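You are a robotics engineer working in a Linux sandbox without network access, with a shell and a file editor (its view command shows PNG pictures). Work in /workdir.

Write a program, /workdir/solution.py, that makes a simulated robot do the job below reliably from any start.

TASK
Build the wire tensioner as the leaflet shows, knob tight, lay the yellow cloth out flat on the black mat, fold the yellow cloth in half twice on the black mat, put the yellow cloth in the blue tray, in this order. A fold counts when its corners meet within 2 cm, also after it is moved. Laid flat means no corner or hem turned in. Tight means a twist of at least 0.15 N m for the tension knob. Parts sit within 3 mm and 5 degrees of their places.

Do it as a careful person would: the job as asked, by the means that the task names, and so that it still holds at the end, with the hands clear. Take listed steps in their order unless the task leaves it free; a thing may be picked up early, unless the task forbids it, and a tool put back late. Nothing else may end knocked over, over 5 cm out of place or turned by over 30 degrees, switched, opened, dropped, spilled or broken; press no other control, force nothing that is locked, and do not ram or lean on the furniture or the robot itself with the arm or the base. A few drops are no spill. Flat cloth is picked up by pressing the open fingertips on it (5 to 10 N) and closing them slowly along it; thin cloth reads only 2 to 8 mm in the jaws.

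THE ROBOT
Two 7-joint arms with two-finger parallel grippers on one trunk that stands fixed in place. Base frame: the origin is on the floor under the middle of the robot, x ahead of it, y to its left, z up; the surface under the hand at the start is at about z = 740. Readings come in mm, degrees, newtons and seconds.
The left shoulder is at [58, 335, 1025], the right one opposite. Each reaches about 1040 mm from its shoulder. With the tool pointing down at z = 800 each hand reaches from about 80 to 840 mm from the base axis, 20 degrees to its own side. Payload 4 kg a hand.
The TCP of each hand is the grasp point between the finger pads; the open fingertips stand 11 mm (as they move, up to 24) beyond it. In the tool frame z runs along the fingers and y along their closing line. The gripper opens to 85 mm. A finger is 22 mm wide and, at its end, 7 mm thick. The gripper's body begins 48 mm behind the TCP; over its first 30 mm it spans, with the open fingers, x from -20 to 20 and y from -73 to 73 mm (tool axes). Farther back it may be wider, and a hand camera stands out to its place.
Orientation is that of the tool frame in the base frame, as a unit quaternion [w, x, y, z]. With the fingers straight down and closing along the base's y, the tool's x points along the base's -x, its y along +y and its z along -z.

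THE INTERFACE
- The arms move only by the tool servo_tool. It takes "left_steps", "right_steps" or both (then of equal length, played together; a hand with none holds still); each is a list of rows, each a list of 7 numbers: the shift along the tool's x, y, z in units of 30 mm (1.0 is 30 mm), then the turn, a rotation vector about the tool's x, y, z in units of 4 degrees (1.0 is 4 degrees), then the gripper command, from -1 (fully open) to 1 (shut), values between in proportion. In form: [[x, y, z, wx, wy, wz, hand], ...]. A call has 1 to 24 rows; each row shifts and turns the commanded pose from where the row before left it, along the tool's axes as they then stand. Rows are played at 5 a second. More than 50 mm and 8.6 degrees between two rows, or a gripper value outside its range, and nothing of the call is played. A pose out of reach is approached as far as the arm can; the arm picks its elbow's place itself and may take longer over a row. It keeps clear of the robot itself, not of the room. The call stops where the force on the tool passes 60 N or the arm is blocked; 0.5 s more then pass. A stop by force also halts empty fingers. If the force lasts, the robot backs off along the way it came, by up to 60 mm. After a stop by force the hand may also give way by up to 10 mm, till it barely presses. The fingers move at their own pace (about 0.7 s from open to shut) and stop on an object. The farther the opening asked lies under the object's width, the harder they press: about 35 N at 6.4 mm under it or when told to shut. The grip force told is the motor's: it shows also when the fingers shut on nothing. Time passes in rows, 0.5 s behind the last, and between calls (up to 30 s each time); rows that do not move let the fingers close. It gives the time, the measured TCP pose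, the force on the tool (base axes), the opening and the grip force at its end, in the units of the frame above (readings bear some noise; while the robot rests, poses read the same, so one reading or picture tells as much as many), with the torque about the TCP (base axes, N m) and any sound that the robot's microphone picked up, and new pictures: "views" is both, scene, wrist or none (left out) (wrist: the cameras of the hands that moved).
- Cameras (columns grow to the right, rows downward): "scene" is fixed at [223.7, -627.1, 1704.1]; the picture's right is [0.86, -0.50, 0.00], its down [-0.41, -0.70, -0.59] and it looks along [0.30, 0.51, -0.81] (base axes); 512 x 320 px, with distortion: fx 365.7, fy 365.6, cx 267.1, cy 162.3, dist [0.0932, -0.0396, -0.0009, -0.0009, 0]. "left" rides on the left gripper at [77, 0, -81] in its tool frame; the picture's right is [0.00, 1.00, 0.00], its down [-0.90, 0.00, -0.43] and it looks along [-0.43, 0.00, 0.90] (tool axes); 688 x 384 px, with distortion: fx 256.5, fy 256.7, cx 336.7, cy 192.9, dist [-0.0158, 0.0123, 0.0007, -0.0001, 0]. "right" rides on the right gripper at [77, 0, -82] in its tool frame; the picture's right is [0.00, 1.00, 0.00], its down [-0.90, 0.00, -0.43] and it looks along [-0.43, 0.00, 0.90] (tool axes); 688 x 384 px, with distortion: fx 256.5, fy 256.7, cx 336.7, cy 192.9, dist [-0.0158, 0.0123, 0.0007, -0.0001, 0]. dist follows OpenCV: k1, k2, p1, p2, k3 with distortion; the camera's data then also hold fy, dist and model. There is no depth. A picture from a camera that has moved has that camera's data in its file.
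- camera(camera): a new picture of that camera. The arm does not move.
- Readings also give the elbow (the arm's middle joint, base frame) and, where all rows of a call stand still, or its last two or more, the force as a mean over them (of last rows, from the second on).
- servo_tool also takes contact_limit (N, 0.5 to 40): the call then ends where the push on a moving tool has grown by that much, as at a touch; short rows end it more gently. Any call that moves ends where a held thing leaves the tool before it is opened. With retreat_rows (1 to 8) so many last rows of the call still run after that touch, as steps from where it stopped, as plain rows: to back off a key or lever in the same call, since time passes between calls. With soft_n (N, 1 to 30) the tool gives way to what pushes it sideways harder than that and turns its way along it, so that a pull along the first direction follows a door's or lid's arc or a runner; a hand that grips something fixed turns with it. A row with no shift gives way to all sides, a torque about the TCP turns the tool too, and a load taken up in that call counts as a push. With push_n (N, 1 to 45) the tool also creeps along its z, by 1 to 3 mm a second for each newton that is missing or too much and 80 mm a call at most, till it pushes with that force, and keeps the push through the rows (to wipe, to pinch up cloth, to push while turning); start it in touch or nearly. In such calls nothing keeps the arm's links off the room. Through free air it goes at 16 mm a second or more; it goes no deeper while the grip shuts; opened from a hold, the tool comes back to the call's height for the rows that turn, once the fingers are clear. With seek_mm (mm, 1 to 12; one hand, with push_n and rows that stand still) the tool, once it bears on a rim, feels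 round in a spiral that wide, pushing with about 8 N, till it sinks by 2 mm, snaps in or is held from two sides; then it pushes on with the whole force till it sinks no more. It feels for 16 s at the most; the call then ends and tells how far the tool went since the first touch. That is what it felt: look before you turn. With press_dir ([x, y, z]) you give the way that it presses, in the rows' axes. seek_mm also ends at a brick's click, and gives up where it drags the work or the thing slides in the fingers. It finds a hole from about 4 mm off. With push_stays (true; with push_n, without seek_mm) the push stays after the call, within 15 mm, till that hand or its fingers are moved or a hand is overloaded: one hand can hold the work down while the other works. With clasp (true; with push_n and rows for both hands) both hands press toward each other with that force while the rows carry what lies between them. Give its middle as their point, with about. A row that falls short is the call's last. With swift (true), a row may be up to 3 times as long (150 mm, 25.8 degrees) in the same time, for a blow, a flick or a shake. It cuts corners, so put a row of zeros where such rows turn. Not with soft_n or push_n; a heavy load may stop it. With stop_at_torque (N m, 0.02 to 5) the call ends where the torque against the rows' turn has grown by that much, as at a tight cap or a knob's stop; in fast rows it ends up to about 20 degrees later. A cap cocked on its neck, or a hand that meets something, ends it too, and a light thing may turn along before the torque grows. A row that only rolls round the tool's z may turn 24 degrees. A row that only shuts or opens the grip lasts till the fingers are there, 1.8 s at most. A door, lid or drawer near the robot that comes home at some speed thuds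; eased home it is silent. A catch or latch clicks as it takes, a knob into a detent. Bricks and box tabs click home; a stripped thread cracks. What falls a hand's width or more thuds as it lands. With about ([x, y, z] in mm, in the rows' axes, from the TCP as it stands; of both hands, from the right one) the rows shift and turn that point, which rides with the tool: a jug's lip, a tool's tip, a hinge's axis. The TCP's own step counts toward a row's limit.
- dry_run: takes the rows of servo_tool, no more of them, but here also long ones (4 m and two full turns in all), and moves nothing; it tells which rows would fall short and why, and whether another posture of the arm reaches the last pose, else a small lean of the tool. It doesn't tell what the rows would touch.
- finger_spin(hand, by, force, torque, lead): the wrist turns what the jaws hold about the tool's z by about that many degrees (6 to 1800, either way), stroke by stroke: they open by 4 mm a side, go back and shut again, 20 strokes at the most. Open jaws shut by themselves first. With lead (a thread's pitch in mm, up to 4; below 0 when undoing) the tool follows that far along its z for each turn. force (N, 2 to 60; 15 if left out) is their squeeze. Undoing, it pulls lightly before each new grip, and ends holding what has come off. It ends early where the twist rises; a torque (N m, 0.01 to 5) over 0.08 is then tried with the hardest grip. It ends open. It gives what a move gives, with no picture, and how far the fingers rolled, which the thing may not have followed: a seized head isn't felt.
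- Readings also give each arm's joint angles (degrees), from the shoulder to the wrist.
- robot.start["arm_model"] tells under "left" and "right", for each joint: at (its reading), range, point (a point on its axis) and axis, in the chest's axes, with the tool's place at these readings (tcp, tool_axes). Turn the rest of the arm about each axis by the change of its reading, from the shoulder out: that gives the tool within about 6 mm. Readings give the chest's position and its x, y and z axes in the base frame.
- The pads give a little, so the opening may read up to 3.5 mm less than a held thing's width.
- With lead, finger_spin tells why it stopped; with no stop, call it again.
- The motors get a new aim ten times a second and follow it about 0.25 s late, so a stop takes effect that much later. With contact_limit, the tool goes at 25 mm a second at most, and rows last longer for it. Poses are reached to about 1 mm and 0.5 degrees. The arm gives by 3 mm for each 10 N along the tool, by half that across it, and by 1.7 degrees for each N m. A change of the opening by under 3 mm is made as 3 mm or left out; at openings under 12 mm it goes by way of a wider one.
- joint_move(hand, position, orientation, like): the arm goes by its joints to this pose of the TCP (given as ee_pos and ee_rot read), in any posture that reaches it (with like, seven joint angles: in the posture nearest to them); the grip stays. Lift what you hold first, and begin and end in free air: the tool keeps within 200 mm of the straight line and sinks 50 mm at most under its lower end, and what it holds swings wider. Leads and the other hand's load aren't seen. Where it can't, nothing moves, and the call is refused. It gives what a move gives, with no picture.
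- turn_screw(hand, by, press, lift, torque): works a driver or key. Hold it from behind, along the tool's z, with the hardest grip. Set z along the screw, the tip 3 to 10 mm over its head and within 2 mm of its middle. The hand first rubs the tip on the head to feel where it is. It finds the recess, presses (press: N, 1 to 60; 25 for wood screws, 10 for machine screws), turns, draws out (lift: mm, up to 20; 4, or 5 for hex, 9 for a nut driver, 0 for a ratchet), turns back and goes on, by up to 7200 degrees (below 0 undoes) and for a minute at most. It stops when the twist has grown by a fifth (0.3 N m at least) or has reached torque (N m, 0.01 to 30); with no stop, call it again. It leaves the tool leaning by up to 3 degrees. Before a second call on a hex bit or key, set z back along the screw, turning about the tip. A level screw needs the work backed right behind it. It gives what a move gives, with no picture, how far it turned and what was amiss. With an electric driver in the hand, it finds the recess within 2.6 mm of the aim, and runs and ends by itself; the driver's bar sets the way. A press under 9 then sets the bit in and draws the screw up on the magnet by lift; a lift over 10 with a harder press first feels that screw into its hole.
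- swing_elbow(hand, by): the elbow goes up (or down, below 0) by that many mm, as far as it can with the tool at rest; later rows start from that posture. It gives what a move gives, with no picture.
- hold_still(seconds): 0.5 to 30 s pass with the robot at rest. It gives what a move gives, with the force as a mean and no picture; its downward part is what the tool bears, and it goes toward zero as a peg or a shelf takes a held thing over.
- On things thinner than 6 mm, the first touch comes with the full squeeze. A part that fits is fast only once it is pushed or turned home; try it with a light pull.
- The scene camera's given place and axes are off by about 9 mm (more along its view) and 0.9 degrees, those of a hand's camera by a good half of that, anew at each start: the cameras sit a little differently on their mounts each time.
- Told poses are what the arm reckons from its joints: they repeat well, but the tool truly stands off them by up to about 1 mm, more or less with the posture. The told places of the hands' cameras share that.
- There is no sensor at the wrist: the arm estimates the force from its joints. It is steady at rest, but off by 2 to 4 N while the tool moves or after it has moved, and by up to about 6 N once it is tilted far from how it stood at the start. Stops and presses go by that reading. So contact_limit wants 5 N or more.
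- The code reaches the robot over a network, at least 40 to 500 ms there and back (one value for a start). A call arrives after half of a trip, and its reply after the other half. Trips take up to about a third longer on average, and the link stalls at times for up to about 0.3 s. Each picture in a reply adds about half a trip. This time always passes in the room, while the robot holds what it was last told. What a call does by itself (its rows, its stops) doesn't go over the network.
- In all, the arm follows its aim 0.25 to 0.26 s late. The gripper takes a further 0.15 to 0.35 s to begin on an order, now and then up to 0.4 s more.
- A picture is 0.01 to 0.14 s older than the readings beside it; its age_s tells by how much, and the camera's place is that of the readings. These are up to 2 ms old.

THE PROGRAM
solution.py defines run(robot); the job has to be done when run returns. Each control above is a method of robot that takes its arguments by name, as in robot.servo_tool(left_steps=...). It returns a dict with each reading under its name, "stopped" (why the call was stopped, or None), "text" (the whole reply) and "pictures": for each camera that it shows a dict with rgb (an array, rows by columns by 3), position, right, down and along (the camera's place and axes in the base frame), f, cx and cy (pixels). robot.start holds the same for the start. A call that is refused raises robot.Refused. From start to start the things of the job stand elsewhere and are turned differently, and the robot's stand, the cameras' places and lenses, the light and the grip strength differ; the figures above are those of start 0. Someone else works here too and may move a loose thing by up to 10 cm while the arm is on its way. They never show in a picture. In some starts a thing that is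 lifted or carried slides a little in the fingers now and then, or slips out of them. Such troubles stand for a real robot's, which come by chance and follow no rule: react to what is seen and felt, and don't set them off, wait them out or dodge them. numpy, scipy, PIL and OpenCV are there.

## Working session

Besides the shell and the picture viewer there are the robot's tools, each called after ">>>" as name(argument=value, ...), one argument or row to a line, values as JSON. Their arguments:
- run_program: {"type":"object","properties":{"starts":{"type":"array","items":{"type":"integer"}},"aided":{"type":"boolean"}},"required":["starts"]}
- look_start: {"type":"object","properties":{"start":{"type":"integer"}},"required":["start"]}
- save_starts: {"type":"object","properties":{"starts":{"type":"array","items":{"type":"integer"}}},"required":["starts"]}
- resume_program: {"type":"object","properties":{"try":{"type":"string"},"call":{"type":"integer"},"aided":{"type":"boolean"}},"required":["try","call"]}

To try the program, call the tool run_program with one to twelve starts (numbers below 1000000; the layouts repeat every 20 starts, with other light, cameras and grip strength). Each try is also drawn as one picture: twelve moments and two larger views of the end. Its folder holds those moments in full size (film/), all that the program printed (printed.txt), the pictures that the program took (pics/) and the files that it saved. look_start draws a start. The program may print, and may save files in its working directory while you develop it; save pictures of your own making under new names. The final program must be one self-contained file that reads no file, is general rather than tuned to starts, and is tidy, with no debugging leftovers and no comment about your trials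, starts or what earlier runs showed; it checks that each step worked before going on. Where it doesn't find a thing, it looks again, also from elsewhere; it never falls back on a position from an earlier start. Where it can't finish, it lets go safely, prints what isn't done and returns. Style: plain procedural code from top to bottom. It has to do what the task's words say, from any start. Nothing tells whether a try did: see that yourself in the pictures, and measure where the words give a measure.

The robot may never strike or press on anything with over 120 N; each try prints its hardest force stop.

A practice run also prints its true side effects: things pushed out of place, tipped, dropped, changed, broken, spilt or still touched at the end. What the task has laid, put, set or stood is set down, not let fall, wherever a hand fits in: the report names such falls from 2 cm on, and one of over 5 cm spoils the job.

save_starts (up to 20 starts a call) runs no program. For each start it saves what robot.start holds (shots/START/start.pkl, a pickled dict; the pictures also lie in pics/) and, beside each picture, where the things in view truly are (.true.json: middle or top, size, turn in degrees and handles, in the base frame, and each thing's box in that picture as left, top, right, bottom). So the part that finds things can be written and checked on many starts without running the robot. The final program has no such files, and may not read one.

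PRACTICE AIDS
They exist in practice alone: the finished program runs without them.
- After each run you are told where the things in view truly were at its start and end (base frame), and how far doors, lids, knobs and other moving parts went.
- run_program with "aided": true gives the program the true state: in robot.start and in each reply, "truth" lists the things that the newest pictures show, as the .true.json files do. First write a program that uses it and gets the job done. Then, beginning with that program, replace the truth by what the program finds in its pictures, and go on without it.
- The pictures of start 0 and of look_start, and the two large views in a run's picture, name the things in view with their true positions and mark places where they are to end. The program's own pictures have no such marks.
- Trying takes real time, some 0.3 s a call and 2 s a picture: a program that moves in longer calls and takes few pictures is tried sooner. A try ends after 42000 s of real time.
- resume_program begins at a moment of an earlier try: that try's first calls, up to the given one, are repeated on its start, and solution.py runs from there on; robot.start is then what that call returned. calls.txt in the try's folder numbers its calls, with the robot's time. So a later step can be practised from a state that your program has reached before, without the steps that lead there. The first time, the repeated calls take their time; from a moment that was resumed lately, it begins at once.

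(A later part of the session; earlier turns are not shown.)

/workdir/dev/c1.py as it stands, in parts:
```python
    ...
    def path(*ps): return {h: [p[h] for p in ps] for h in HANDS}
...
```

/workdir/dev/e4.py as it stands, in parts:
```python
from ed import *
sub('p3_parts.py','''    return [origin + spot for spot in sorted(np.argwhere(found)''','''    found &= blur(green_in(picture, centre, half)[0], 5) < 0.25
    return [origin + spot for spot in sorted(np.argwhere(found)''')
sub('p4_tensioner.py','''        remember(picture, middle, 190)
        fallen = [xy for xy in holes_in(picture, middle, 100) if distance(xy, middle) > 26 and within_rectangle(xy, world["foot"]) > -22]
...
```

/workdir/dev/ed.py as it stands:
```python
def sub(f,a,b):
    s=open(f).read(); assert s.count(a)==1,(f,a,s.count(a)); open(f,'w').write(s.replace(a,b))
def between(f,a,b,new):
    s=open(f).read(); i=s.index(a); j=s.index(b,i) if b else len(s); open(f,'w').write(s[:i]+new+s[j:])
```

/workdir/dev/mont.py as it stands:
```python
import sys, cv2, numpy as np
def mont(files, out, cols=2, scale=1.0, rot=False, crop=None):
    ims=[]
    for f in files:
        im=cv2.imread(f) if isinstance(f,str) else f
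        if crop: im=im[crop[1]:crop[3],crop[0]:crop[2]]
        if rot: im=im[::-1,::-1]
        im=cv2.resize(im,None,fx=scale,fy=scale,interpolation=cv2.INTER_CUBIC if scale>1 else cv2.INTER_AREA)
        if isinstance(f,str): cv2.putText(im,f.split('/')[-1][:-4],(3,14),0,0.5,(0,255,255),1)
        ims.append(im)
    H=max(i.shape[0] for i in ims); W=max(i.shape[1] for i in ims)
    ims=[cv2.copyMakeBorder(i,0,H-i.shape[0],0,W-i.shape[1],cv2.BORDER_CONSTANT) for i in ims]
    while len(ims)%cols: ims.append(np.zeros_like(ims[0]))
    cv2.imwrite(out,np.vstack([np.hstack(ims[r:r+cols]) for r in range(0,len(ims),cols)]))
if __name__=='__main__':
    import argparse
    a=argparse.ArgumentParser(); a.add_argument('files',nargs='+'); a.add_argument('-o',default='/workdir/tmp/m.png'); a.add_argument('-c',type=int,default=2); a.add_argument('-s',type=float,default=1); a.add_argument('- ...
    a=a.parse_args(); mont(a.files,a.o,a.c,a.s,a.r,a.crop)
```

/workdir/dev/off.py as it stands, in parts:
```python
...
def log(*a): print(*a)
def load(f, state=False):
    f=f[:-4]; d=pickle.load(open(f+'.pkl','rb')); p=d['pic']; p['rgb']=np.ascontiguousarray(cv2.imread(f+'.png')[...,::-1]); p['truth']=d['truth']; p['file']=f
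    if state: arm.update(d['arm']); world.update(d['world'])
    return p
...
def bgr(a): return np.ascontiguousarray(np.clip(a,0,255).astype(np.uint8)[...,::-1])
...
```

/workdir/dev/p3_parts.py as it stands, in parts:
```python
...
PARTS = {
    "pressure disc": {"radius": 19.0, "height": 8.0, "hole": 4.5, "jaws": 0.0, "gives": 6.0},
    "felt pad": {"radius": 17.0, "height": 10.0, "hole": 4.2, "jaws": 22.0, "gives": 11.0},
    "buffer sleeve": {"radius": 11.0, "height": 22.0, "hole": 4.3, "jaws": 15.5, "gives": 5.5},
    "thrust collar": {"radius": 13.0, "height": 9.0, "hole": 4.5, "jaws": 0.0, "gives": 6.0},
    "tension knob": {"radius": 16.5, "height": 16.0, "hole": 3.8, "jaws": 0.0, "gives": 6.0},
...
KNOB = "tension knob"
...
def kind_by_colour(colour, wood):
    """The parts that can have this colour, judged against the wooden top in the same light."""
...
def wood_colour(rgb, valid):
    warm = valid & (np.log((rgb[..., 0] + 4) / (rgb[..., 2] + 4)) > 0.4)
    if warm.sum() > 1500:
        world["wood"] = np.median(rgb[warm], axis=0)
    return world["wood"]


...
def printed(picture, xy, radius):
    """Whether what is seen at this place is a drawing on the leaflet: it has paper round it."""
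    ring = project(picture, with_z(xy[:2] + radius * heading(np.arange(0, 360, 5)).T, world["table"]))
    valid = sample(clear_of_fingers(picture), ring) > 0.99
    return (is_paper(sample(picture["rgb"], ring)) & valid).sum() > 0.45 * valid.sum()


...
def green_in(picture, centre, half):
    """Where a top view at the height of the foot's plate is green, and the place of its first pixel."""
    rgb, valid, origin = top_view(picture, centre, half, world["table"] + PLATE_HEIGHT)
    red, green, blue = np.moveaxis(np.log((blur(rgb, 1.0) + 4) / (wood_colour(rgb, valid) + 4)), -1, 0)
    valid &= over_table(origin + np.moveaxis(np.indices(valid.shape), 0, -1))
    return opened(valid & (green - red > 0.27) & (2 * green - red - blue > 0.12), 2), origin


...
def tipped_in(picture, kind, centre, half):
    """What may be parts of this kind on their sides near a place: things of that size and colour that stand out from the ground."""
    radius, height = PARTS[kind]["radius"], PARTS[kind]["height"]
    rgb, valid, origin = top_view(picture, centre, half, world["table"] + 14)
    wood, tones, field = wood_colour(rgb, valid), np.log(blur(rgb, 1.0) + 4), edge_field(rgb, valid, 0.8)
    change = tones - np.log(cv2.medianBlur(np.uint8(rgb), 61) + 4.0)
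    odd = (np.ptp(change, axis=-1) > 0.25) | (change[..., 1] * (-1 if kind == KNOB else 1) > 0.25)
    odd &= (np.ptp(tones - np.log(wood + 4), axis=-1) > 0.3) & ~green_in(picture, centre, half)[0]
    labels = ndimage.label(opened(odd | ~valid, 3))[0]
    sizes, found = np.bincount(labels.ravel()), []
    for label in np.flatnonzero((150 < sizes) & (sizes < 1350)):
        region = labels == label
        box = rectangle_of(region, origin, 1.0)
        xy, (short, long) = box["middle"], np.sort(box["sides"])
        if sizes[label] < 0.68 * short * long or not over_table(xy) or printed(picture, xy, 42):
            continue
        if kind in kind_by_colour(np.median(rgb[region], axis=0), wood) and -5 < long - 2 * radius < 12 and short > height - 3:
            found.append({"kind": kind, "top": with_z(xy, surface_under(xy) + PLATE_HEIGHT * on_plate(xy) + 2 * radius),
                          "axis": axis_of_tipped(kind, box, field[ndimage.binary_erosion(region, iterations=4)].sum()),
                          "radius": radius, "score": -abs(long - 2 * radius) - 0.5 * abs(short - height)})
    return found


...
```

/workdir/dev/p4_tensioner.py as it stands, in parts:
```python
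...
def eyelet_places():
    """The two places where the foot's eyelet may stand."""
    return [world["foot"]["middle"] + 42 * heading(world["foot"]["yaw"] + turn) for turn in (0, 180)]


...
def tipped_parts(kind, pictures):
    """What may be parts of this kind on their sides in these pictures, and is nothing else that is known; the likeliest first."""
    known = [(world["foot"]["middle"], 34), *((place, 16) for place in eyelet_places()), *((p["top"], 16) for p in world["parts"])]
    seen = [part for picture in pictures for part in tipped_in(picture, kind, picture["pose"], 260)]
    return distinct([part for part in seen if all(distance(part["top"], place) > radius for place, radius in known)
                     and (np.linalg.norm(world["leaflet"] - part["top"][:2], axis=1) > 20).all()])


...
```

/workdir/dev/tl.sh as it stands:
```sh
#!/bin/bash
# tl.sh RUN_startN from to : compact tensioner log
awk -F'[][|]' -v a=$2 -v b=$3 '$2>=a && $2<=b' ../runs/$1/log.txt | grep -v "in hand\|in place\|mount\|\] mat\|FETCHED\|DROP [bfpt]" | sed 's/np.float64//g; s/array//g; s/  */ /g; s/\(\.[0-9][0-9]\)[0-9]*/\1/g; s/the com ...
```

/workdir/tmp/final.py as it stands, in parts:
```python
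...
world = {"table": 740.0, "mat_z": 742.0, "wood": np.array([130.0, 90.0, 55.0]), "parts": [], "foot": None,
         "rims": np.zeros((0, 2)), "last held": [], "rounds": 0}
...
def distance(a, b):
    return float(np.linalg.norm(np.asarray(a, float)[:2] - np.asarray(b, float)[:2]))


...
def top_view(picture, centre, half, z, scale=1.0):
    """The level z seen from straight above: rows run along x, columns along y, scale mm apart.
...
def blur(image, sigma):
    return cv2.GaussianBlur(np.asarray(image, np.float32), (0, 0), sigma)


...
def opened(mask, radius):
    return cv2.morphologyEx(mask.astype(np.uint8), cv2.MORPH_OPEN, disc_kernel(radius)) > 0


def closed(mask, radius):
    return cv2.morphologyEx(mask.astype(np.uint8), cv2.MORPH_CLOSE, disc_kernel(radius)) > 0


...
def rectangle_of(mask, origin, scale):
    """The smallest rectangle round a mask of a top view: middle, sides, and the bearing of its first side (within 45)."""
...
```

```bash
cd /workdir/dev; cat p1_core.py
```

```text
"""Build the wire tensioner, lay the cloth out flat, fold it twice and put it in the tray.

Lengths are in mm, angles in degrees and forces in newtons, all in the base frame.
A pose is [x, y, z, yaw, lean about x, lean about y]; all angles zero is fingers straight down.
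"""
import time
from itertools import product

import cv2
import numpy as np
from scipy import ndimage
from scipy.optimize import least_squares
from scipy.spatial.transform import Rotation

HANDS = ("left", "right")
SIDE = {"left": 1, "right": -1}
DOWN = np.diag([-1.0, 1.0, -1.0])
CAMERA_OFFSET = 77.0
SHOULDER = {hand: np.array([58.0, 335.0 * SIDE[hand], 1025.0]) for hand in HANDS}
WRIST_BEHIND_TCP, WRIST_NEAREST, WRIST_REACH = 310.0, 268.0, 728.0

bot = None
arm = {hand: {"pose": np.zeros(6), "grip": -1.0, "mount": np.zeros(6)} for hand in HANDS}
world = {"table": 740.0, "mat_z": 742.0, "wood": np.array([130.0, 90.0, 55.0]), "parts": [], "foot": None,
         "rims": np.zeros((0, 2)), "last held": [], "rounds": 0}


class Trouble(Exception):
    """A step that could not be done."""


# ---------------------------------------------------------------- geometry

def unit(v):
    v = np.asarray(v, float)
    return v / max(np.linalg.norm(v), 1e-9)


def heading(angle):
    return np.array([np.cos(np.radians(angle)), np.sin(np.radians(angle))])


def bearing(v):
    return float(np.degrees(np.arctan2(v[1], v[0])))


def wrap(angle, period=360.0):
    return (angle + period / 2) % period - period / 2


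def distance(a, b):
    return float(np.linalg.norm(np.asarray(a, float)[:2] - np.asarray(b, float)[:2]))


def pose_at(xy, z, yaw, lean=(0.0, 0.0)):
    return np.array([xy[0], xy[1], z, yaw, lean[0], lean[1]], float)


def lean_toward(direction, angle):
    """The lean that swings the fingertips toward a level direction."""
    d = unit(direction[:2])
    return angle * np.array([d[1], -d[0]])


def axes_of(pose):
    lean = Rotation.from_rotvec([pose[4], pose[5], 0.0], degrees=True)
    return (lean * Rotation.from_euler("z", pose[3], degrees=True)).as_matrix() @ DOWN


def pose_from(position, axes, near_yaw):
    lean = lean_toward(axes[:, 2], np.degrees(np.arccos(np.clip(-axes[2, 2], -1, 1))))
    upright = Rotation.from_rotvec([*-lean, 0.0], degrees=True).as_matrix() @ axes
    return pose_at(position, position[2], near_yaw + wrap(bearing(-upright[:, 0]) - near_yaw), lean)


def tip_reach(gap):
    """How far the fingertips stand beyond the TCP at this opening."""
    return float(np.interp(gap, [0, 17, 25, 34, 42, 55, 68, 85], [24.3, 24.5, 24.2, 23.3, 22.5, 20.1, 17, 11]))


def grip_for(gap):
    return float(np.clip(1 - gap / 42.5, -1, 1))


def middle_yaw(hand, xy):
    """The yaw in the middle of the wrist's range at this place."""
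    return bearing(xy[:2] - SHOULDER[hand][:2]) + 165 * SIDE[hand]


def wrist_yaws(hand, xy, yaw, period=180.0):
    """The yaws, a period apart, that the wrist reaches at this place; the nearest to its present one first."""
    middle = middle_yaw(hand, xy)
    options = np.arange(middle - 150 + (yaw - middle + 150) % period, middle + 150, period)
    return sorted(options, key=lambda option: abs(option - arm[hand]["pose"][3]))


def reaches(hand, pose, nearest=WRIST_NEAREST):
    """Whether the wrist is neither too far from the shoulder nor so near that the arm is cramped."""
    wrist = pose[:3] - WRIST_BEHIND_TCP * axes_of(pose)[:, 2] - SHOULDER[hand]
    return np.linalg.norm(wrist[:2]) > nearest and np.linalg.norm(wrist) < WRIST_REACH


def tip_pose(hand, xy, height, yaw, level=False, lean=(0.0, 0.0)):
    """The pose that holds the shut fingertips this high over the mat, pointing down or leaning as little as the reach asks.

    If level, the tool leans only about its closing line, so that both fingertips stay equally high."""
    near = distance(xy, SHOULDER[hand]) < WRIST_NEAREST
    toward = (xy[:2] - SHOULDER[hand][:2]) * (-1 if near else 1)
    if level:
        toward = heading(yaw) * np.copysign(1, heading(yaw) @ toward)
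    for angle in range(0, 26 if level else 56, 2):
        pose = pose_at(xy, world["mat_z"] + height + 0.18 * angle + 0.14 * np.hypot(*lean), yaw, lean_toward(toward, angle) + lean)
        pose[:3] -= tip_reach(0) * axes_of(pose)[:, 2]
        if reaches(hand, pose, WRIST_NEAREST * near):
            break
    return pose


# ---------------------------------------------------------------- motion

def note(reply):
    """Keep the readings of a reply."""
    for hand in HANDS:
        if hand + "_ee_pos" in reply:
            state, position = arm[hand], reply[hand + "_ee_pos"]
            state["joints"] = np.array(reply[hand + "_joint angles"], float)
            wound = middle_yaw(hand, position) - SIDE[hand] * state["joints"][6]
            w, x, y, z = reply[hand + "_ee_rot"]
            state["pose"] = pose_from(position, Rotation.from_quat([x, y, z, w]).as_matrix(), wound)
            state["elbow"] = np.array(reply[hand + "_elbow"], float)
            state["gap"] = reply[hand + "_finger_gap"]
            state["squeeze"] = reply[hand + "_gripper_force"]
            state["force"] = np.array(reply.get(hand + "_mean force", reply[hand + "_force"]), float)
            state["torque"] = np.array(reply[hand + "_ft_torque"], float)
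    return reply


def row_between(a, b, grip):
    axes = axes_of(a)
    turn = Rotation.from_matrix(axes.T @ axes_of(b)).as_rotvec(degrees=True)
    return [float(v) for v in (*(axes.T @ (b[:3] - a[:3]) / 30), *(turn / 4), grip)]


def plan(paths, step):
    """Cut the hands' paths (equally many poses each) into equally many short steps."""
    tracks = {hand: [arm[hand]["pose"]] for hand in paths}
    for goals in zip(*paths.values()):
        moves = [np.asarray(goal, float) - tracks[hand][-1] for hand, goal in zip(paths, goals)]
        count = max(max(np.linalg.norm(m[:3]) / step, (abs(m[3]) + np.hypot(m[4], m[5])) / 8.3) for m in moves)
        count = max(1, int(np.ceil(count)))
        for hand, m in zip(paths, moves):
            start = tracks[hand][-1]
            tracks[hand] += [start + m * (k + 1) / count for k in range(count)]
    return tracks


def follow(paths, step=40.0, **options):
    """Move the hands along their paths together. Returns why the motion stopped, or None."""
    tracks = plan(paths, step)
    count = len(next(iter(tracks.values()))) - 1
    for first in range(0, count, 24):
        last = min(first + 24, count)
        steps = {}
        for hand, track in tracks.items():
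            steps[hand + "_steps"] = [row_between(track[k], track[k + 1], arm[hand]["grip"]) for k in range(first, last)]
        reply = note(bot.servo_tool(**steps, **options))
        if reply["stopped"]:
            return reply["stopped"]
        if last < count and any(miss(hand, track[last]) > 25 for hand, track in tracks.items()):
            return "fell short"
    return None


def miss(hand, pose):
    """How far the hand is from a pose, a degree counted as a millimetre."""
    return float(np.linalg.norm(arm[hand]["pose"] - pose))


def move(paths, step=40.0, within=4.0):
    """Move the hands through free air and make sure that they arrive. Returns whether they did."""
    ends = {hand: path[-1:] for hand, path in paths.items()}
    stopped = follow(paths, step)
    for _ in range(3):
        held_back = any(np.linalg.norm(arm[hand]["force"]) > 22 for hand in paths)
        if stopped or held_back or all(miss(hand, ends[hand][0]) <= within for hand in paths):
            break
        stopped = follow(ends, step)
    return all(miss(hand, ends[hand][0]) <= max(within, 2.0) for hand in paths)


def go(hand, *path, **options):
    return move({hand: path}, **options)


def lower(hand, pose, step, limit):
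    """Move toward a pose till the hand bears on something, going on after stops that were no touch. Returns whether it does."""
    for _ in range(4):
        before = arm[hand]["pose"].copy()
        if not follow({hand: [pose]}, step, contact_limit=limit):
            return False
        if miss(hand, before) < 2.5 or miss(hand, pose) < 5:
            break
    return True


def at_height(hand, z):
    pose = arm[hand]["pose"].copy()
    pose[2] = z
    return pose


def travel(hand, pose, height, **options):
    """Rise to at least this height, cross over and come down to the pose."""
    path = [at_height(hand, height)] if arm[hand]["pose"][2] < height - 3 else []
    if pose[2] < height:
        path.append(pose_at(pose, height, pose[3], pose[4:]))
    return go(hand, *path, pose, **options)


def cross_over(poses, height, **options):
    """The same for several hands at once."""
    paths = {}
    for hand, pose in poses.items():
        paths[hand] = [at_height(hand, max(height, arm[hand]["pose"][2])), pose_at(pose, max(height, pose[2]), pose[3], pose[4:]), pose]
    return move(paths, **options)


def set_jaws(gaps, rows=1, **options):
    """Bring the jaws to these openings, evenly over so many rows."""
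    steps = {}
    for hand, gap in gaps.items():
        grips = np.linspace(arm[hand]["grip"], grip_for(gap), rows + 1)[1:]
        steps[hand + "_steps"] = [[0.0] * 6 + [float(g)] for g in grips]
        arm[hand]["grip"] = grip_for(gap)
    return note(bot.servo_tool(**steps, **options))


def hold(hand, rows, **options):
    """Rows that stand still, for the options that press or feel."""
    return note(bot.servo_tool(**{hand + "_steps": [[0.0] * 6 + [arm[hand]["grip"]]] * rows}, **options))


def roll(hand, angle, step, **options):
    """Turn the hand about its own axis, clockwise as seen from behind it. Returns why it stopped, or None."""
    count = int(np.ceil(abs(angle) / step))
    rows = [[0.0] * 5 + [float(angle / count / 4), arm[hand]["grip"]]] * count
    return note(bot.servo_tool(**{hand + "_steps": rows}, **options))["stopped"]


def park_pose(hand):
    return pose_at([380, 430 * SIDE[hand]], 1060, 90 * SIDE[hand])


def reset_posture(hand):
    """Bring the arm by its joints to its parking pose, elbow up and wrist well inside its range.

    Where it finds no way, the hand first goes in line with the forearm, from where the wrist can bend to either side."""
    pose = park_pose(hand)
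    x, y, z, w = Rotation.from_matrix(axes_of(pose)).as_quat()
    for _ in range(3):
        try:
            note(bot.joint_move(hand=hand, position=[float(v) for v in pose[:3]], orientation=[w, x, y, z],
                                like=[-35, 12, -25, 98, 5, 72, 85]))
            return
        except bot.Refused:
            here = arm[hand]["pose"]
            wrist = here[:3] - WRIST_BEHIND_TCP * axes_of(here)[:, 2]
            forearm = unit(wrist - arm[hand]["elbow"])
            straight = pose_at(wrist, wrist[2], here[3], lean_toward(forearm, min(np.degrees(np.arccos(-forearm[2])), 85)))
            straight[:3] += WRIST_BEHIND_TCP * axes_of(straight)[:, 2]
            go(hand, straight, step=48, within=15)
            log("straight", arm[hand]["joints"], arm[hand]["pose"])


def contorted(hand):
    """Whether the wrist, the elbow or the shoulder has swung over to its other side."""
    joints = arm[hand]["joints"]
    return joints[5] < 20 or abs(joints[4]) > 80 or abs(joints[2]) > 100 or abs(joints[0]) > 100


def park(hand, afresh=False):
    if not travel(hand, park_pose(hand), 960, step=48, within=15) or contorted(hand) or afresh:
        log("posture", hand, arm[hand]["joints"], arm[hand]["pose"])
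        reset_posture(hand)


def feel_surface(hand, xy):
    """The height of the bare surface here, by a touch with the shut fingers."""
    yaw = arm[hand]["pose"][3]
    arm[hand]["grip"] = 1.0
    travel(hand, pose_at(xy, world["table"] + 45, yaw), 900)
    if not follow({hand: [pose_at(xy, world["table"] + 5, yaw)]}, 2.5, contact_limit=7):
        raise Trouble("no surface under the hand")
    return arm[hand]["pose"][2] - tip_reach(0)


# ---------------------------------------------------------------- cameras

def shoot(hand):
    """A picture from a hand's camera once the arm has settled, with the pose and opening that the hand had."""
    time.sleep(0.2)
    picture = dict(bot.camera(camera=hand)["pictures"][hand], hand=hand, gap=arm[hand]["gap"])
    offset, turn = arm[hand]["camera"]
    axes = np.column_stack([picture["right"], picture["down"], picture["along"]]) @ turn.T
    picture["pose"] = pose_from(picture["position"] - axes @ offset, axes, arm[hand]["pose"][3])
    return picture


def note_cameras(reply):
    """Keep where each camera is meant to sit in its tool's frame."""
    for hand in HANDS:
        picture, pose = reply["pictures"][hand], arm[hand]["pose"]
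        seen_axes = np.column_stack([picture["right"], picture["down"], picture["along"]])
        arm[hand]["camera"] = (axes_of(pose).T @ (picture["position"] - pose[:3]), axes_of(pose).T @ seen_axes)


def camera_frame(picture, mount=None):
    """The camera's place and its axes (as columns), corrected for how it sits on its mount."""
    mount = arm[picture["hand"]]["mount"] if mount is None else mount
    axes = np.column_stack([picture["right"], picture["down"], picture["along"]])
    return picture["position"] + axes @ mount[:3], axes @ Rotation.from_rotvec(mount[3:], degrees=True).as_matrix()


def project(picture, points, mount=None):
    place, axes = camera_frame(picture, mount)
    seen = (np.asarray(points, float) - place) @ axes
    depth = np.maximum(seen[..., 2], 1.0)
    x, y = np.clip(seen[..., 0] / depth, -2, 2), np.clip(seen[..., 1] / depth, -2, 2)
    k1, k2, p1, p2, k3 = picture["dist"]
    r2 = x * x + y * y
    scale = 1 + r2 * (k1 + r2 * (k2 + r2 * k3))
    u = x * scale + 2 * p1 * x * y + p2 * (r2 + 2 * x * x)
    v = y * scale + p1 * (r2 + 2 * y * y) + 2 * p2 * x * y
    return np.stack([picture["f"] * u + picture["cx"], picture["fy"] * v + picture["cy"]], -1)


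def rays(picture, pixels, mount=None):
    """The camera's place and the directions in which it sees these pixels."""
    place, axes = camera_frame(picture, mount)
    lens = np.array([[picture["f"], 0, picture["cx"]], [0, picture["fy"], picture["cy"]], [0, 0, 1]])
    flat = cv2.undistortPoints(np.asarray(pixels, float).reshape(-1, 1, 2), lens, np.asarray(picture["dist"], float))
    return place, np.column_stack([flat.reshape(-1, 2), np.ones(len(flat))]) @ axes.T


def on_level(picture, pixels, z, mount=None):
    place, directions = rays(picture, pixels, mount)
    return place + directions * ((z - place[2]) / directions[:, 2])[:, None]


def with_z(points, z):
    points = np.asarray(points, float)
    return np.concatenate([points[..., :2], np.full(points.shape[:-1] + (1,), float(z))], -1)


def sample(image, pixels):
    pixels = np.asarray(pixels, np.float32)
    grid = pixels.reshape(-1, pixels.shape[-2], 2)
    values = cv2.remap(image, grid[..., 0], grid[..., 1], cv2.INTER_LINEAR)
    return values.reshape(pixels.shape[:-1] + image.shape[2:])


def clear_of_fingers(picture):
    """1 where the hand's own fingers do not hide the picture."""
    height, width = picture["rgb"].shape[:2]
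    mask = np.ones((height, width), np.float32)
    half = picture["gap"] / 2
    for side in (-1, 1):
        outline = [(half * 1.85 - 24, 196 + half * 0.6), (half * 2.15 + 42, 196 + half * 0.6),
                   (half * 3.3 + 70, 255 + half * 1.1), (half * 3.0 + 240, 345 + half * 0.4),
                   (half * 3.0 + 240, height), (half * 1.85 - 24, height)]
        cv2.fillPoly(mask, [np.int32([(picture["cx"] + side * u, v) for u, v in outline])], 0)
    mask[-32:, 200:-200] = 0
    mask[[0, -1]] = 0
    mask[:, [0, -1]] = 0
    return mask


def top_view(picture, centre, half, z, scale=1.0):
    """The level z seen from straight above: rows run along x, columns along y, scale mm apart.

    Returns the colours, where they are valid, and the place of the first pixel."""
    offsets = np.arange(-half, half + scale / 2, scale)
    grid = np.stack(np.meshgrid(centre[0] + offsets, centre[1] + offsets, indexing="ij"), -1)
    pixels = project(picture, with_z(grid, z))
    return sample(picture["rgb"].astype(np.float32), pixels), sample(clear_of_fingers(picture), pixels) > 0.99, grid[0, 0]


def viewing_pose(xy, height, yaw, back=0.0):
    """The pose that holds the camera this high straight over a place, the tool tipped back by so much."""
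    pose = pose_at(xy, height, yaw, lean_toward(heading(yaw), -back))
    pose[:3] -= axes_of(pose) @ [CAMERA_OFFSET, 0, -81]
    return pose
```

```bash
cd /workdir/dev; cat full.py; cat off.py | head -50; ls ../runs/126_start148 | grep "s16[3-9]\|s17[0-3]" | grep png; ls ../runs/126_start162 | grep "s1[01][0-9]" | grep png | tail -12;  ls ../runs/126_start171 | grep "s17[4-9]" | grep png
```

```text
# full.py RUN cols scale names...: whole pictures
exec(open('/workdir/dev/off.py').read())
ims=[]; sc=float(sys.argv[3])
for run in sys.argv[1].split(','):
  for f in sorted(glob.glob(f'/workdir/runs/{run}/s[0-9]*.png')):
    if any(o in os.path.basename(f) for o in sys.argv[4:]):
        im=cv2.resize(cv2.imread(f),None,fx=sc,fy=sc,interpolation=cv2.INTER_CUBIC if sc>1 else cv2.INTER_AREA); cv2.putText(im,run[:3]+run[9:]+' '+os.path.basename(f)[:-4],(3,14),0,0.5,(0,255,255),1); ims.append(im)
mont(ims,'/workdir/tmp/m.png',int(sys.argv[2]))
# offline helpers: exec(open('/workdir/dev/off.py').read())
import glob, pickle, os, sys, time
sys.path.insert(0,'/workdir/dev')
for _f in sorted(glob.glob('/workdir/dev/p[0-9]*.py')): exec(compile(open(_f).read(),_f,'exec'))
from mont import mont
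np.set_printoptions(precision=2, suppress=True, linewidth=200)
def log(*a): print(*a)
def load(f, state=False):
    f=f[:-4]; d=pickle.load(open(f+'.pkl','rb')); p=d['pic']; p['rgb']=np.ascontiguousarray(cv2.imread(f+'.png')[...,::-1]); p['truth']=d['truth']; p['file']=f
    if state: arm.update(d['arm']); world.update(d['world'])
    return p
def pics(run, pat, state=False): return [load(f,state) for f in sorted(glob.glob(f'/workdir/runs/{run}/s[0-9]*{pat}*.png'))]
def bgr(a): return np.ascontiguousarray(np.clip(a,0,255).astype(np.uint8)[...,::-1])
import json
def start_pic(i,h='right'):
    s=pickle.load(open(f'/workdir/shots/{i}/start.pkl','rb')); p=dict(s['pictures'][h]); p.update(hand=h,gap=85.,file=f'shots/{i}')
    T={}
    for x in json.load(open(f'/workdir/shots/{i}/pics/000_{h}.true.json'))['things']: T.setdefault(x['name'],[]).append(x)
    p['truth']=T; return p
def calib(r):
    for h in HANDS: arm[h]['mount']=np.zeros(6)
    world['mat']=find_mat(pics(r,'wide'))
    for h in HANDS: arm[h]['mount']=fit_mount(pics(r,h[0]+'_cal')+pics(r,h[0]+'_wide'))[0]
def fused(P, z=742.5, half=290, scale=1.0):
    c=world['mat']['middle']; out=0; tot=0
    for p in P:
        rgb,v,o=top_view(p,c,half,z,scale); g=o+scale*np.moveaxis(np.indices(v.shape),0,-1)
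        w=v*np.exp(-np.linalg.norm(g-p['position'][:2],axis=-1)/3).astype(np.float64); out=out+rgb*w[...,None]; tot=tot+w
    im=bgr(out/(tot[...,None]+1e-300))
    T=[p['truth']['yellow cloth'][0] for p in P if 'yellow cloth' in p['truth']]
    if T:
        for i,k in enumerate(T[-1]['own_corners']):
            q=((np.array(k[:2])-o)/scale)[::-1].round().astype(int); cv2.circle(im,tuple(map(int,q)),4,(255,0,255),1); cv2.putText(im,str(i),(int(q[0])+5,int(q[1])),0,0.45,(255,255,0),1)
        cv2.putText(im,P[0]['file'].split('runs/')[1][:16]+' %.2f'%T[-1]['lies_open'],(3,14),0,0.5,(0,255,255),1)
    return im,o
s163_r_dropped.png
s164_r_on_stack.png
s165_r_on_stack.png
s166_r_clear_foot.png
s167_r_locate_stud.png
s168_r_on_stack.png
s169_r_on_stack.png
s170_r_clear_foot.png
s171_r_search_table.png
s172_r_search_table.png
s173_r_search_table.png
s108_r_take_part.png
s109_r_locate_stud.png
s110_r_bring_over_stud.png
s111_r_on_stack.png
s112_r_clear_foot.png
s113_r_search_table.png
s114_r_search_table.png
s115_r_search_table.png
s116_r_search_table.png
s117_r_stand_up.png
s118_r_stand_up.png
s119_r_clear_foot.png
s174_r_dropped.png
s175_r_on_stack.png
s176_r_on_stack.png
s177_r_clear_foot.png
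s178_r_clear_foot.png
s179_r_locate_stud.png
```

```bash
cd /workdir/dev; cat > fp.py <<'E'
exec(open('/workdir/dev/off.py').read())
ims=[]
for a in sys.argv[1:]:
    r,s=a.split(':'); f=glob.glob(f'/workdir/runs/{r}/{s}_*.png')[0]; p=load(f,True)
    rgb,v,o=top_view(p,world['foot']['middle'],110,756,0.6); im=bgr(rgb); cv2.putText(im,r[9:]+' '+os.path.basename(f)[:-4],(3,14),0,0.45,(0,255,255),1); ims.append(im)
mont(ims,'/workdir/tmp/m.png',4)
E
python3 fp.py 126_start148:s166 126_start148:s171 126_start162:s112 126_start162:s118 126_start171:s177 126_start171:s178 126_start163:s169 126_start169:s239
```

```text
(no output)
```

View /workdir/tmp/m.png

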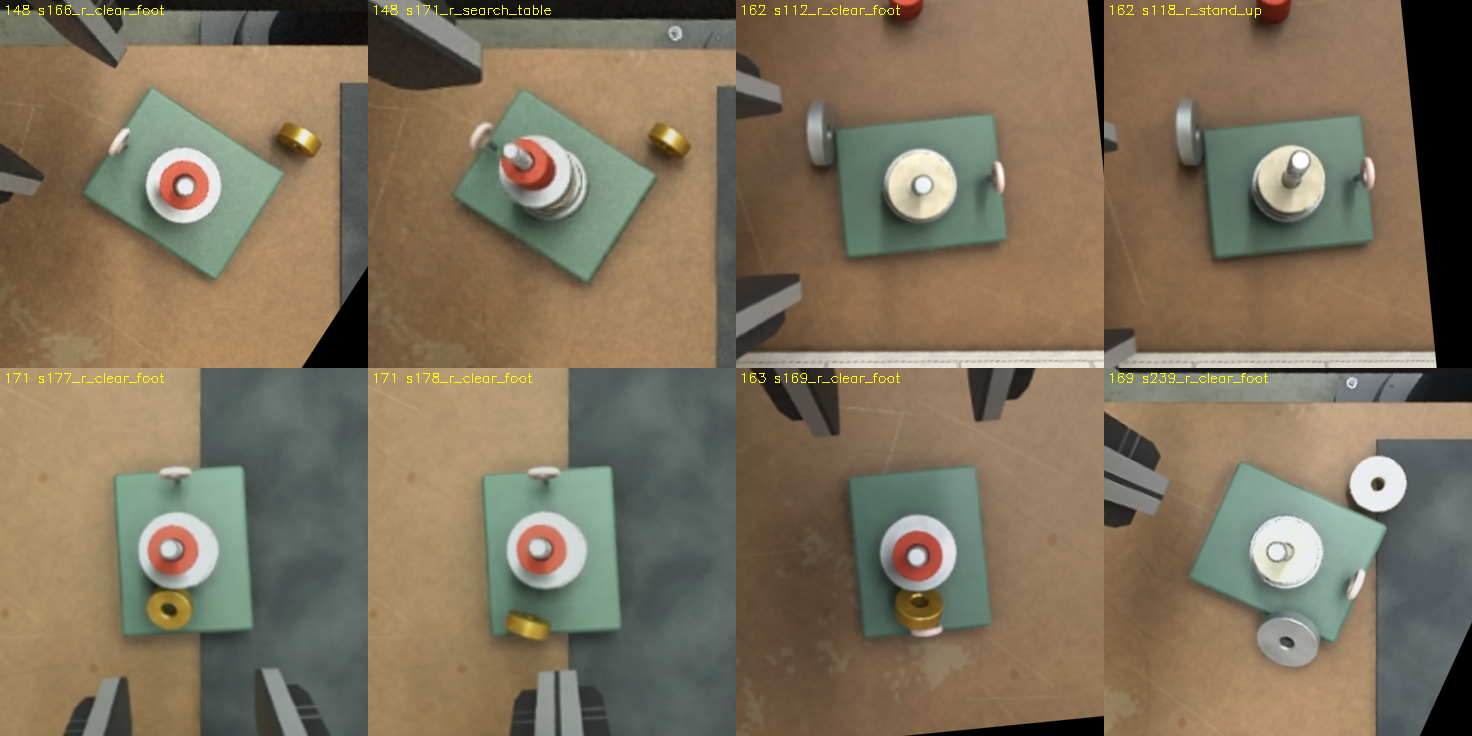

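```bash
cd /workdir/dev; cat > tp2.py <<'E'
exec(open('/workdir/dev/off.py').read())
def dbg(p,kind,xy):
    radius, height = PARTS[kind]["radius"], PARTS[kind]["height"]
    centre,half=p['pose'],260
    rgb, valid, origin = top_view(p, centre, half, world["table"] + 14)
    wood, tones = wood_colour(rgb, valid), np.log(blur(rgb, 1.0) + 4)
    change = tones - np.log(cv2.medianBlur(np.uint8(rgb), 61) + 4.0)
    odd = (np.ptp(change, axis=-1) > 0.25) | (change[..., 1] * (-1 if kind == KNOB else 1) > 0.25)
    o2= (np.ptp(tones - np.log(wood + 4), axis=-1) > 0.3); g=green_in(p, centre, half)[0]
    odd &= o2&~g
    labels = ndimage.label(opened(odd | ~valid, 3))[0]
    c=np.int32(np.array(xy)-origin)
    if c.min()<40 or c.max()>480: return
    sub=labels[c[0]-12:c[0]+13,c[1]-12:c[1]+13]; l=np.bincount(sub[sub>0]).argmax() if sub.any() else 0
    if l:
        region=labels==l; box=rectangle_of(region,origin,1.0); s,lo=np.sort(box['sides']); col=np.median(rgb[region],axis=0); r,gg,b=np.log((col+4)/(wood+4))
        print(os.path.basename(p['file']),region.sum(),box['middle'].round(),round(s),round(lo),'fill %.2f'%(region.sum()/s/lo),'warm %.2f yel %.2f g %.2f'%(r-gg,gg-b,gg),kind_by_colour(col,wood),printed(p,box['middle'],42), [ (t['top'][:2].round().tolist()) for t in tipped_parts(kind,[p])])
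    im=bgr(rgb); im[(labels>0)&~ndimage.binary_erosion(labels>0)]=(255,0,255)
    ims.append(cv2.resize(im[c[0]-40:c[0]+40,c[1]-40:c[1]+40],None,fx=2.5,fy=2.5))
ims=[]
for r,ss,kind,xy in (('148',range(171,175),'thrust collar',(273,-200)),('162',range(113,119),'pressure disc',(700,-411)),('171',range(183,187),'thrust collar',(420,-194))):
    for s in ss:
        f=glob.glob(f'/workdir/runs/126_start{r}/s{s}_*.png')[0]; dbg(load(f,True),kind,xy)
mont(ims,'/workdir/tmp/m.png',7)
E
python3 tp2.py; ./tl.sh 126_start162 660 800 220
```

```text
s171_r_search_table 107 [ 279. -194.] 10 15 fill 0.73 warm 0.09 yel 0.59 g -0.27 ['thrust collar'] False []
s114_r_search_table 78004 [ 634. -405.] 218 521 fill 0.69 warm -0.00 yel -0.01 g -0.26 [] False [[838.0, -210.0]]
s115_r_search_table 361 [ 702. -413.] 12 37 fill 0.81 warm -0.25 yel -0.24 g 0.24 ['tension knob', 'pressure disc'] False [[702.0, -413.0]]
s117_r_stand_up 266 [ 698. -411.] 11 32 fill 0.76 warm -0.26 yel -0.27 g 0.49 ['pressure disc', 'felt pad'] False []
s118_r_stand_up 394 [ 696. -414.] 15 36 fill 0.73 warm -0.23 yel -0.24 g 0.21 ['tension knob', 'pressure disc'] False [[696.0, -414.0]]
s183_r_search_table 255 [ 423. -193.] 13 25 fill 0.78 warm 0.00 yel 0.50 g 0.06 ['thrust collar'] False [[423.0, -193.0]]
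s184_r_search_table 260 [ 415. -193.] 16 24 fill 0.66 warm 0.09 yel 0.61 g -0.50 [] False []
[665|s105] SET ASIDE felt
[670|s107] rim felt [543 -10. 751] 0.85
[674|s107] gripped felt 27.3 15.1
[681|s109] stud [ 729 -353] [ 730 -352 761] 0.57 [ 730 -352 842] 0.89 0.0
[691|s110] enter False 7.89
[696|s110] down 63.29 63.0
[699|s111] rim felt [ 730 -353 789] 0.79
[713|s116] search [(collar, [631, -200], (0.93)), (sleeve, [616, -362], (0.9)), (knob, [370, -294], (0.78)), (knob, [910, -556], (0.59))] {middle: ([ 729, -353])
[750|s127] search [(collar, [631, -201], (0.93)), (sleeve, [614, -361], (0.9)), (knob, [370, -294], (0.77)), (knob, [907, -555], (0.7))] {middle: ([ 729, -353])
[787|s138] search [(collar, [632, -200], (0.93)), (sleeve, [614, -361], (0.91)), (knob, [371, -294], (0.78)), (knob, [906, -555], (0.69))] {middle: ([ 729, -353])
[792|s139] TROUBLE the disc could not be found and picked up
[799|s139] DONE [build the tensioner, lay the cloth out flat, fold the cloth twice, put the cloth in the tray]
```

View /workdir/tmp/m.png

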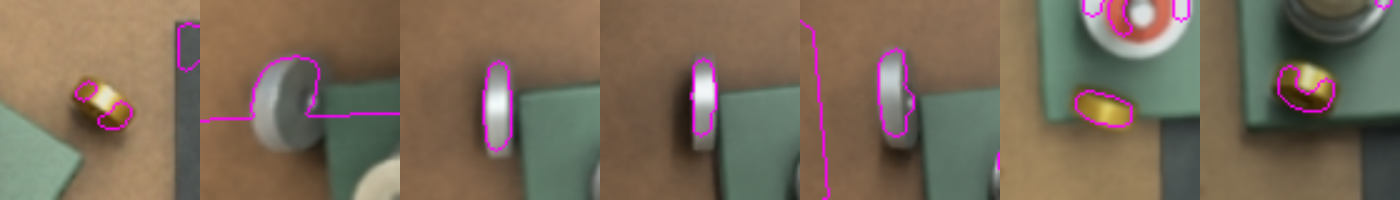

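```bash
cd /workdir/dev; cat > tp3.py <<'E'
exec(open('/workdir/dev/off.py').read())
from collections import Counter
hit=Counter(); tot=Counter(); fp=Counter(); n=0; FP=[]
fs=sorted(glob.glob('/workdir/runs/12[56]_start*/s*_stand_up.png'))+sorted(glob.glob('/workdir/runs/12[56]_start*/s*_search_table.png'))[::3]
for f in fs:
    p=load(f,True); T=p['truth']
    if world['foot'] is None: continue
    tip=[(k,t) for k in PARTS for t in T.get(k,[]) if 65<t['tilt']<115 and distance(t['centre'],p['position'])<120]
    n+=1
    for k,t in tip:
        s=tipped_parts(k,[p]); tot[k]+=1; hit[k]+=any(distance(x['top'],t['centre'])<14 for x in s)
    if n%4==0:
        for k in PARTS:
            for x in tipped_parts(k,[p]):
                if all(distance(x['top'],t['centre'])>25 for kk in PARTS for t in T.get(kk,[])): fp[k]+=1; FP.append((f[14:31],k[:8],round(distance(x['top'],world['foot']['middle']))))
print(n//4,'pics fp',dict(fp)); print({k:(hit[k],tot[k]) for k in tot}); print([x for x in FP if x[2]<70][:12])
E
time python3 tp3.py; grep -n "^def opened" -A12 p2_survey.py
```

```text
87 pics fp {'pressure disc': 4, 'felt pad': 4, 'buffer sleeve': 2, 'thrust collar': 3, 'tension knob': 2}
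{'buffer sleeve': (44, 44), 'tension knob': (3, 3), 'pressure disc': (3, 7), 'thrust collar': (1, 4)}
[('125_start163/s109', 'thrust c', 48), ('126_start163/s181', 'felt pad', 52)]
13:def opened(mask, radius):
14-    return cv2.morphologyEx(mask.astype(np.uint8), cv2.MORPH_OPEN, disc_kernel(radius)) > 0
15-
16-
17-def closed(mask, radius):
18-    return cv2.morphologyEx(mask.astype(np.uint8), cv2.MORPH_CLOSE, disc_kernel(radius)) > 0
19-
20-
21-def largest(mask):
22-    labels, count = ndimage.label(mask)
23-    return labels == 1 + np.argmax(np.bincount(labels.ravel())[1:]) if count else mask
24-
25-
real	0m48.799s
user	0m43.243s
sys	0m7.226s
```

```bash
cd /workdir/dev; python3 - <<'E'
from ed import *
sub('p3_parts.py','labels = ndimage.label(opened(odd | ~valid, 3))[0]','labels = ndimage.label(opened(closed(opened(odd | ~valid, 1), 3), 3))[0]')
sub('p3_parts.py','''        if kind in kind_by_colour(np.median(rgb[region], axis=0), wood) and -5 < long - 2 * radius < 12 and short > height - 3:''','''        kinds = kind_by_colour(np.median(rgb[region], axis=0), wood)
        if kind in kinds[:3 if radius > 15 else 1] and 1.55 * radius < long < 2 * radius + 12 and short > height - 3:''')
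sub('p4_tensioner.py','''known = [(world["foot"]["middle"], 34), *((place, 16) for place in eyelet_places()), *((p["top"], 16) for p in world["parts"])]''','''known = [(world["foot"]["middle"], 30), *((part["top"], 16) for part in world["parts"])]''')
E
time python3 tp3.py
```

```text
87 pics fp {'pressure disc': 6, 'felt pad': 5, 'buffer sleeve': 2, 'thrust collar': 1, 'tension knob': 2}
{'buffer sleeve': (44, 44), 'tension knob': (3, 3), 'pressure disc': (6, 7), 'thrust collar': (2, 4)}
[('126_start171/s090', 'tension ', 66)]
real	0m49.615s
user	0m44.342s
sys	0m7.059s
```

```bash
cd /workdir/dev; cat > sl.py <<'E'
exec(open('/workdir/dev/off.py').read())
import re
def truth(r,s):
    f=glob.glob(f'{r}/s{s:03d}_*.pkl')
    if not f: return []
    T=pickle.load(open(f[0],'rb'))['truth']; return [(k,t['centre'],t['tilt']) for k in PARTS for t in T.get(k,[])]
for r in sorted(glob.glob(f'/workdir/runs/{sys.argv[1]}_start*')):
    out=[]
    for l in open(r+'/log.txt'):
        if 'SLID' not in l: continue
        s=int(re.search(r'\|s(\d+)\]',l)[1]); v=[float(x) for x in re.findall(r'-?\d+\.?\d*',l.split('SLID')[1])]
        A=truth(r,s)
        if not A: continue
        k,c,t=min(A,key=lambda a:distance(a[1],v[:2]))
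        if distance(c,v[:2])>20: out.append('ghost'); continue
        B=[b for b in truth(r,s+1) if b[0]==k]
        if not B: out.append('?'); continue
        b=min(B,key=lambda b:distance(b[1],c))
        out.append('%s z%d t%d>z%d t%d %d/%d'%(k.split()[k[0]!='f'][:4],c[2]-740,min(t,180-t),b[1][2]-740,min(b[2],180-b[2]),distance(b[1],c),distance(v[:2],v[2:4])))
    print(r[-3:],'; '.join(out[:9]))
E
python3 sl.py 126
```

```text
147 disc z23 t23>z15 t40 18/60; disc z14 t37>z11 t25 7/39; disc z11 t25>z10 t19 7/39; disc z10 t19>z4 t0 26/29; knob z10 t0>z10 t0 0/29; knob z10 t0>z10 t0 0/29; knob z10 t0>z10 t0 0/29; knob z10 t0>z10 t0 0/29; knob z10 t0>z10 t0 0/29
148 disc z12 t28>z11 t24 3/40; disc z11 t24>z11 t23 1/29; disc z11 t23>z11 t23 0/29; disc z11 t23>z11 t22 1/29; disc z11 t22>z10 t21 1/29; disc z10 t21>z10 t21 1/29; disc z10 t21>z10 t20 0/30; disc z10 t20>z10 t20 1/30; disc z10 t20>z4 t0 2/30
154 disc z16 t0>z14 t36 10/50; disc z14 t36>z11 t25 5/40; disc z11 t25>z11 t23 2/40; disc z11 t23>z11 t22 1/30; disc z11 t22>z10 t21 1/30; disc z10 t21>z4 t0 10/30; disc z4 t0>z4 t0 25/29; disc z22 t19>z22 t18 2/59; disc z22 t18>z21 t21 1/59
157 disc z16 t1>z16 t1 4/60
160 disc z16 t0>z12 t26 16/49; disc z4 t0>z4 t0 25/30; felt z7 t0>z7 t0 18/30; disc z11 t25>z11 t25 1/29; disc z11 t24>z11 t23 2/30; coll z13 t34>z6 t0 25/40
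161 disc z12 t29>z11 t25 3/39; disc z11 t25>z11 t24 1/39; disc z11 t24>z11 t23 0/29; disc z11 t23>z11 t22 1/29; disc z11 t22>z10 t22 1/29; disc z10 t22>z10 t21 0/29; disc z10 t21>z10 t21 1/30; disc z10 t21>z10 t20 1/30; disc z10 t20>z10 t19 1/30
162 disc z22 t19>z21 t18 1/60; disc z21 t18>z19 t90 32/60; felt z5 t0>z5 t0 5/30; felt z5 t0>z5 t0 7/30; felt z5 t0>z5 t0 20/30
163 disc z11 t23>z10 t21 1/40; disc z10 t21>z10 t21 1/30; disc z10 t21>z10 t20 1/30; disc z10 t20>z4 t0 6/30; disc z4 t0>z4 t0 24/30; ?; coll z16 t0>z12 t44 8/49; coll z12 t44>z4 t0 30/39
165 disc z11 t25>z11 t24 0/29; disc z11 t24>z11 t24 1/29; disc z11 t24>z11 t23 1/29; disc z11 t23>z10 t21 2/29; disc z10 t21>z10 t21 1/29; disc z10 t21>z4 t0 13/29; disc z16 t0>z13 t33 9/50; disc z13 t33>z13 t33 1/40; disc z13 t33>z13 t33 0/40
169 disc z23 t18>z17 t1 5/59; disc z17 t1>z14 t39 12/49; felt z6 t5>z6 t5 0/30; felt z6 t5>z6 t5 0/39; felt z6 t5>z6 t5 0/30; felt z6 t5>z6 t5 0/39; felt z6 t5>z6 t5 0/39; felt z6 t5>z6 t5 0/39; felt z6 t5>z6 t5 0/50
171 felt z5 t0>z5 t0 18/30; felt z17 t2>z15 t42 36/80; felt z15 t43>z14 t39 2/40; felt z14 t39>z14 t37 1/40; felt z14 t37>z14 t35 2/40; felt z14 t35>z13 t35 1/40; coll z20 t2>z15 t57 8/49; coll z23 t28>z26 t89 11/69
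172 disc z16 t0>z16 t0 1/59; disc z16 t0>z16 t0 5/59; disc z16 t0>z16 t0 4/59; disc z16 t0>z16 t0 0/49; disc z16 t0>z14 t36 10/49; disc z14 t33>z13 t22 5/40; disc z13 t22>z12 t19 3/40; disc z12 t19>z12 t18 2/30; disc z12 t18>z11 t17 1/30
```

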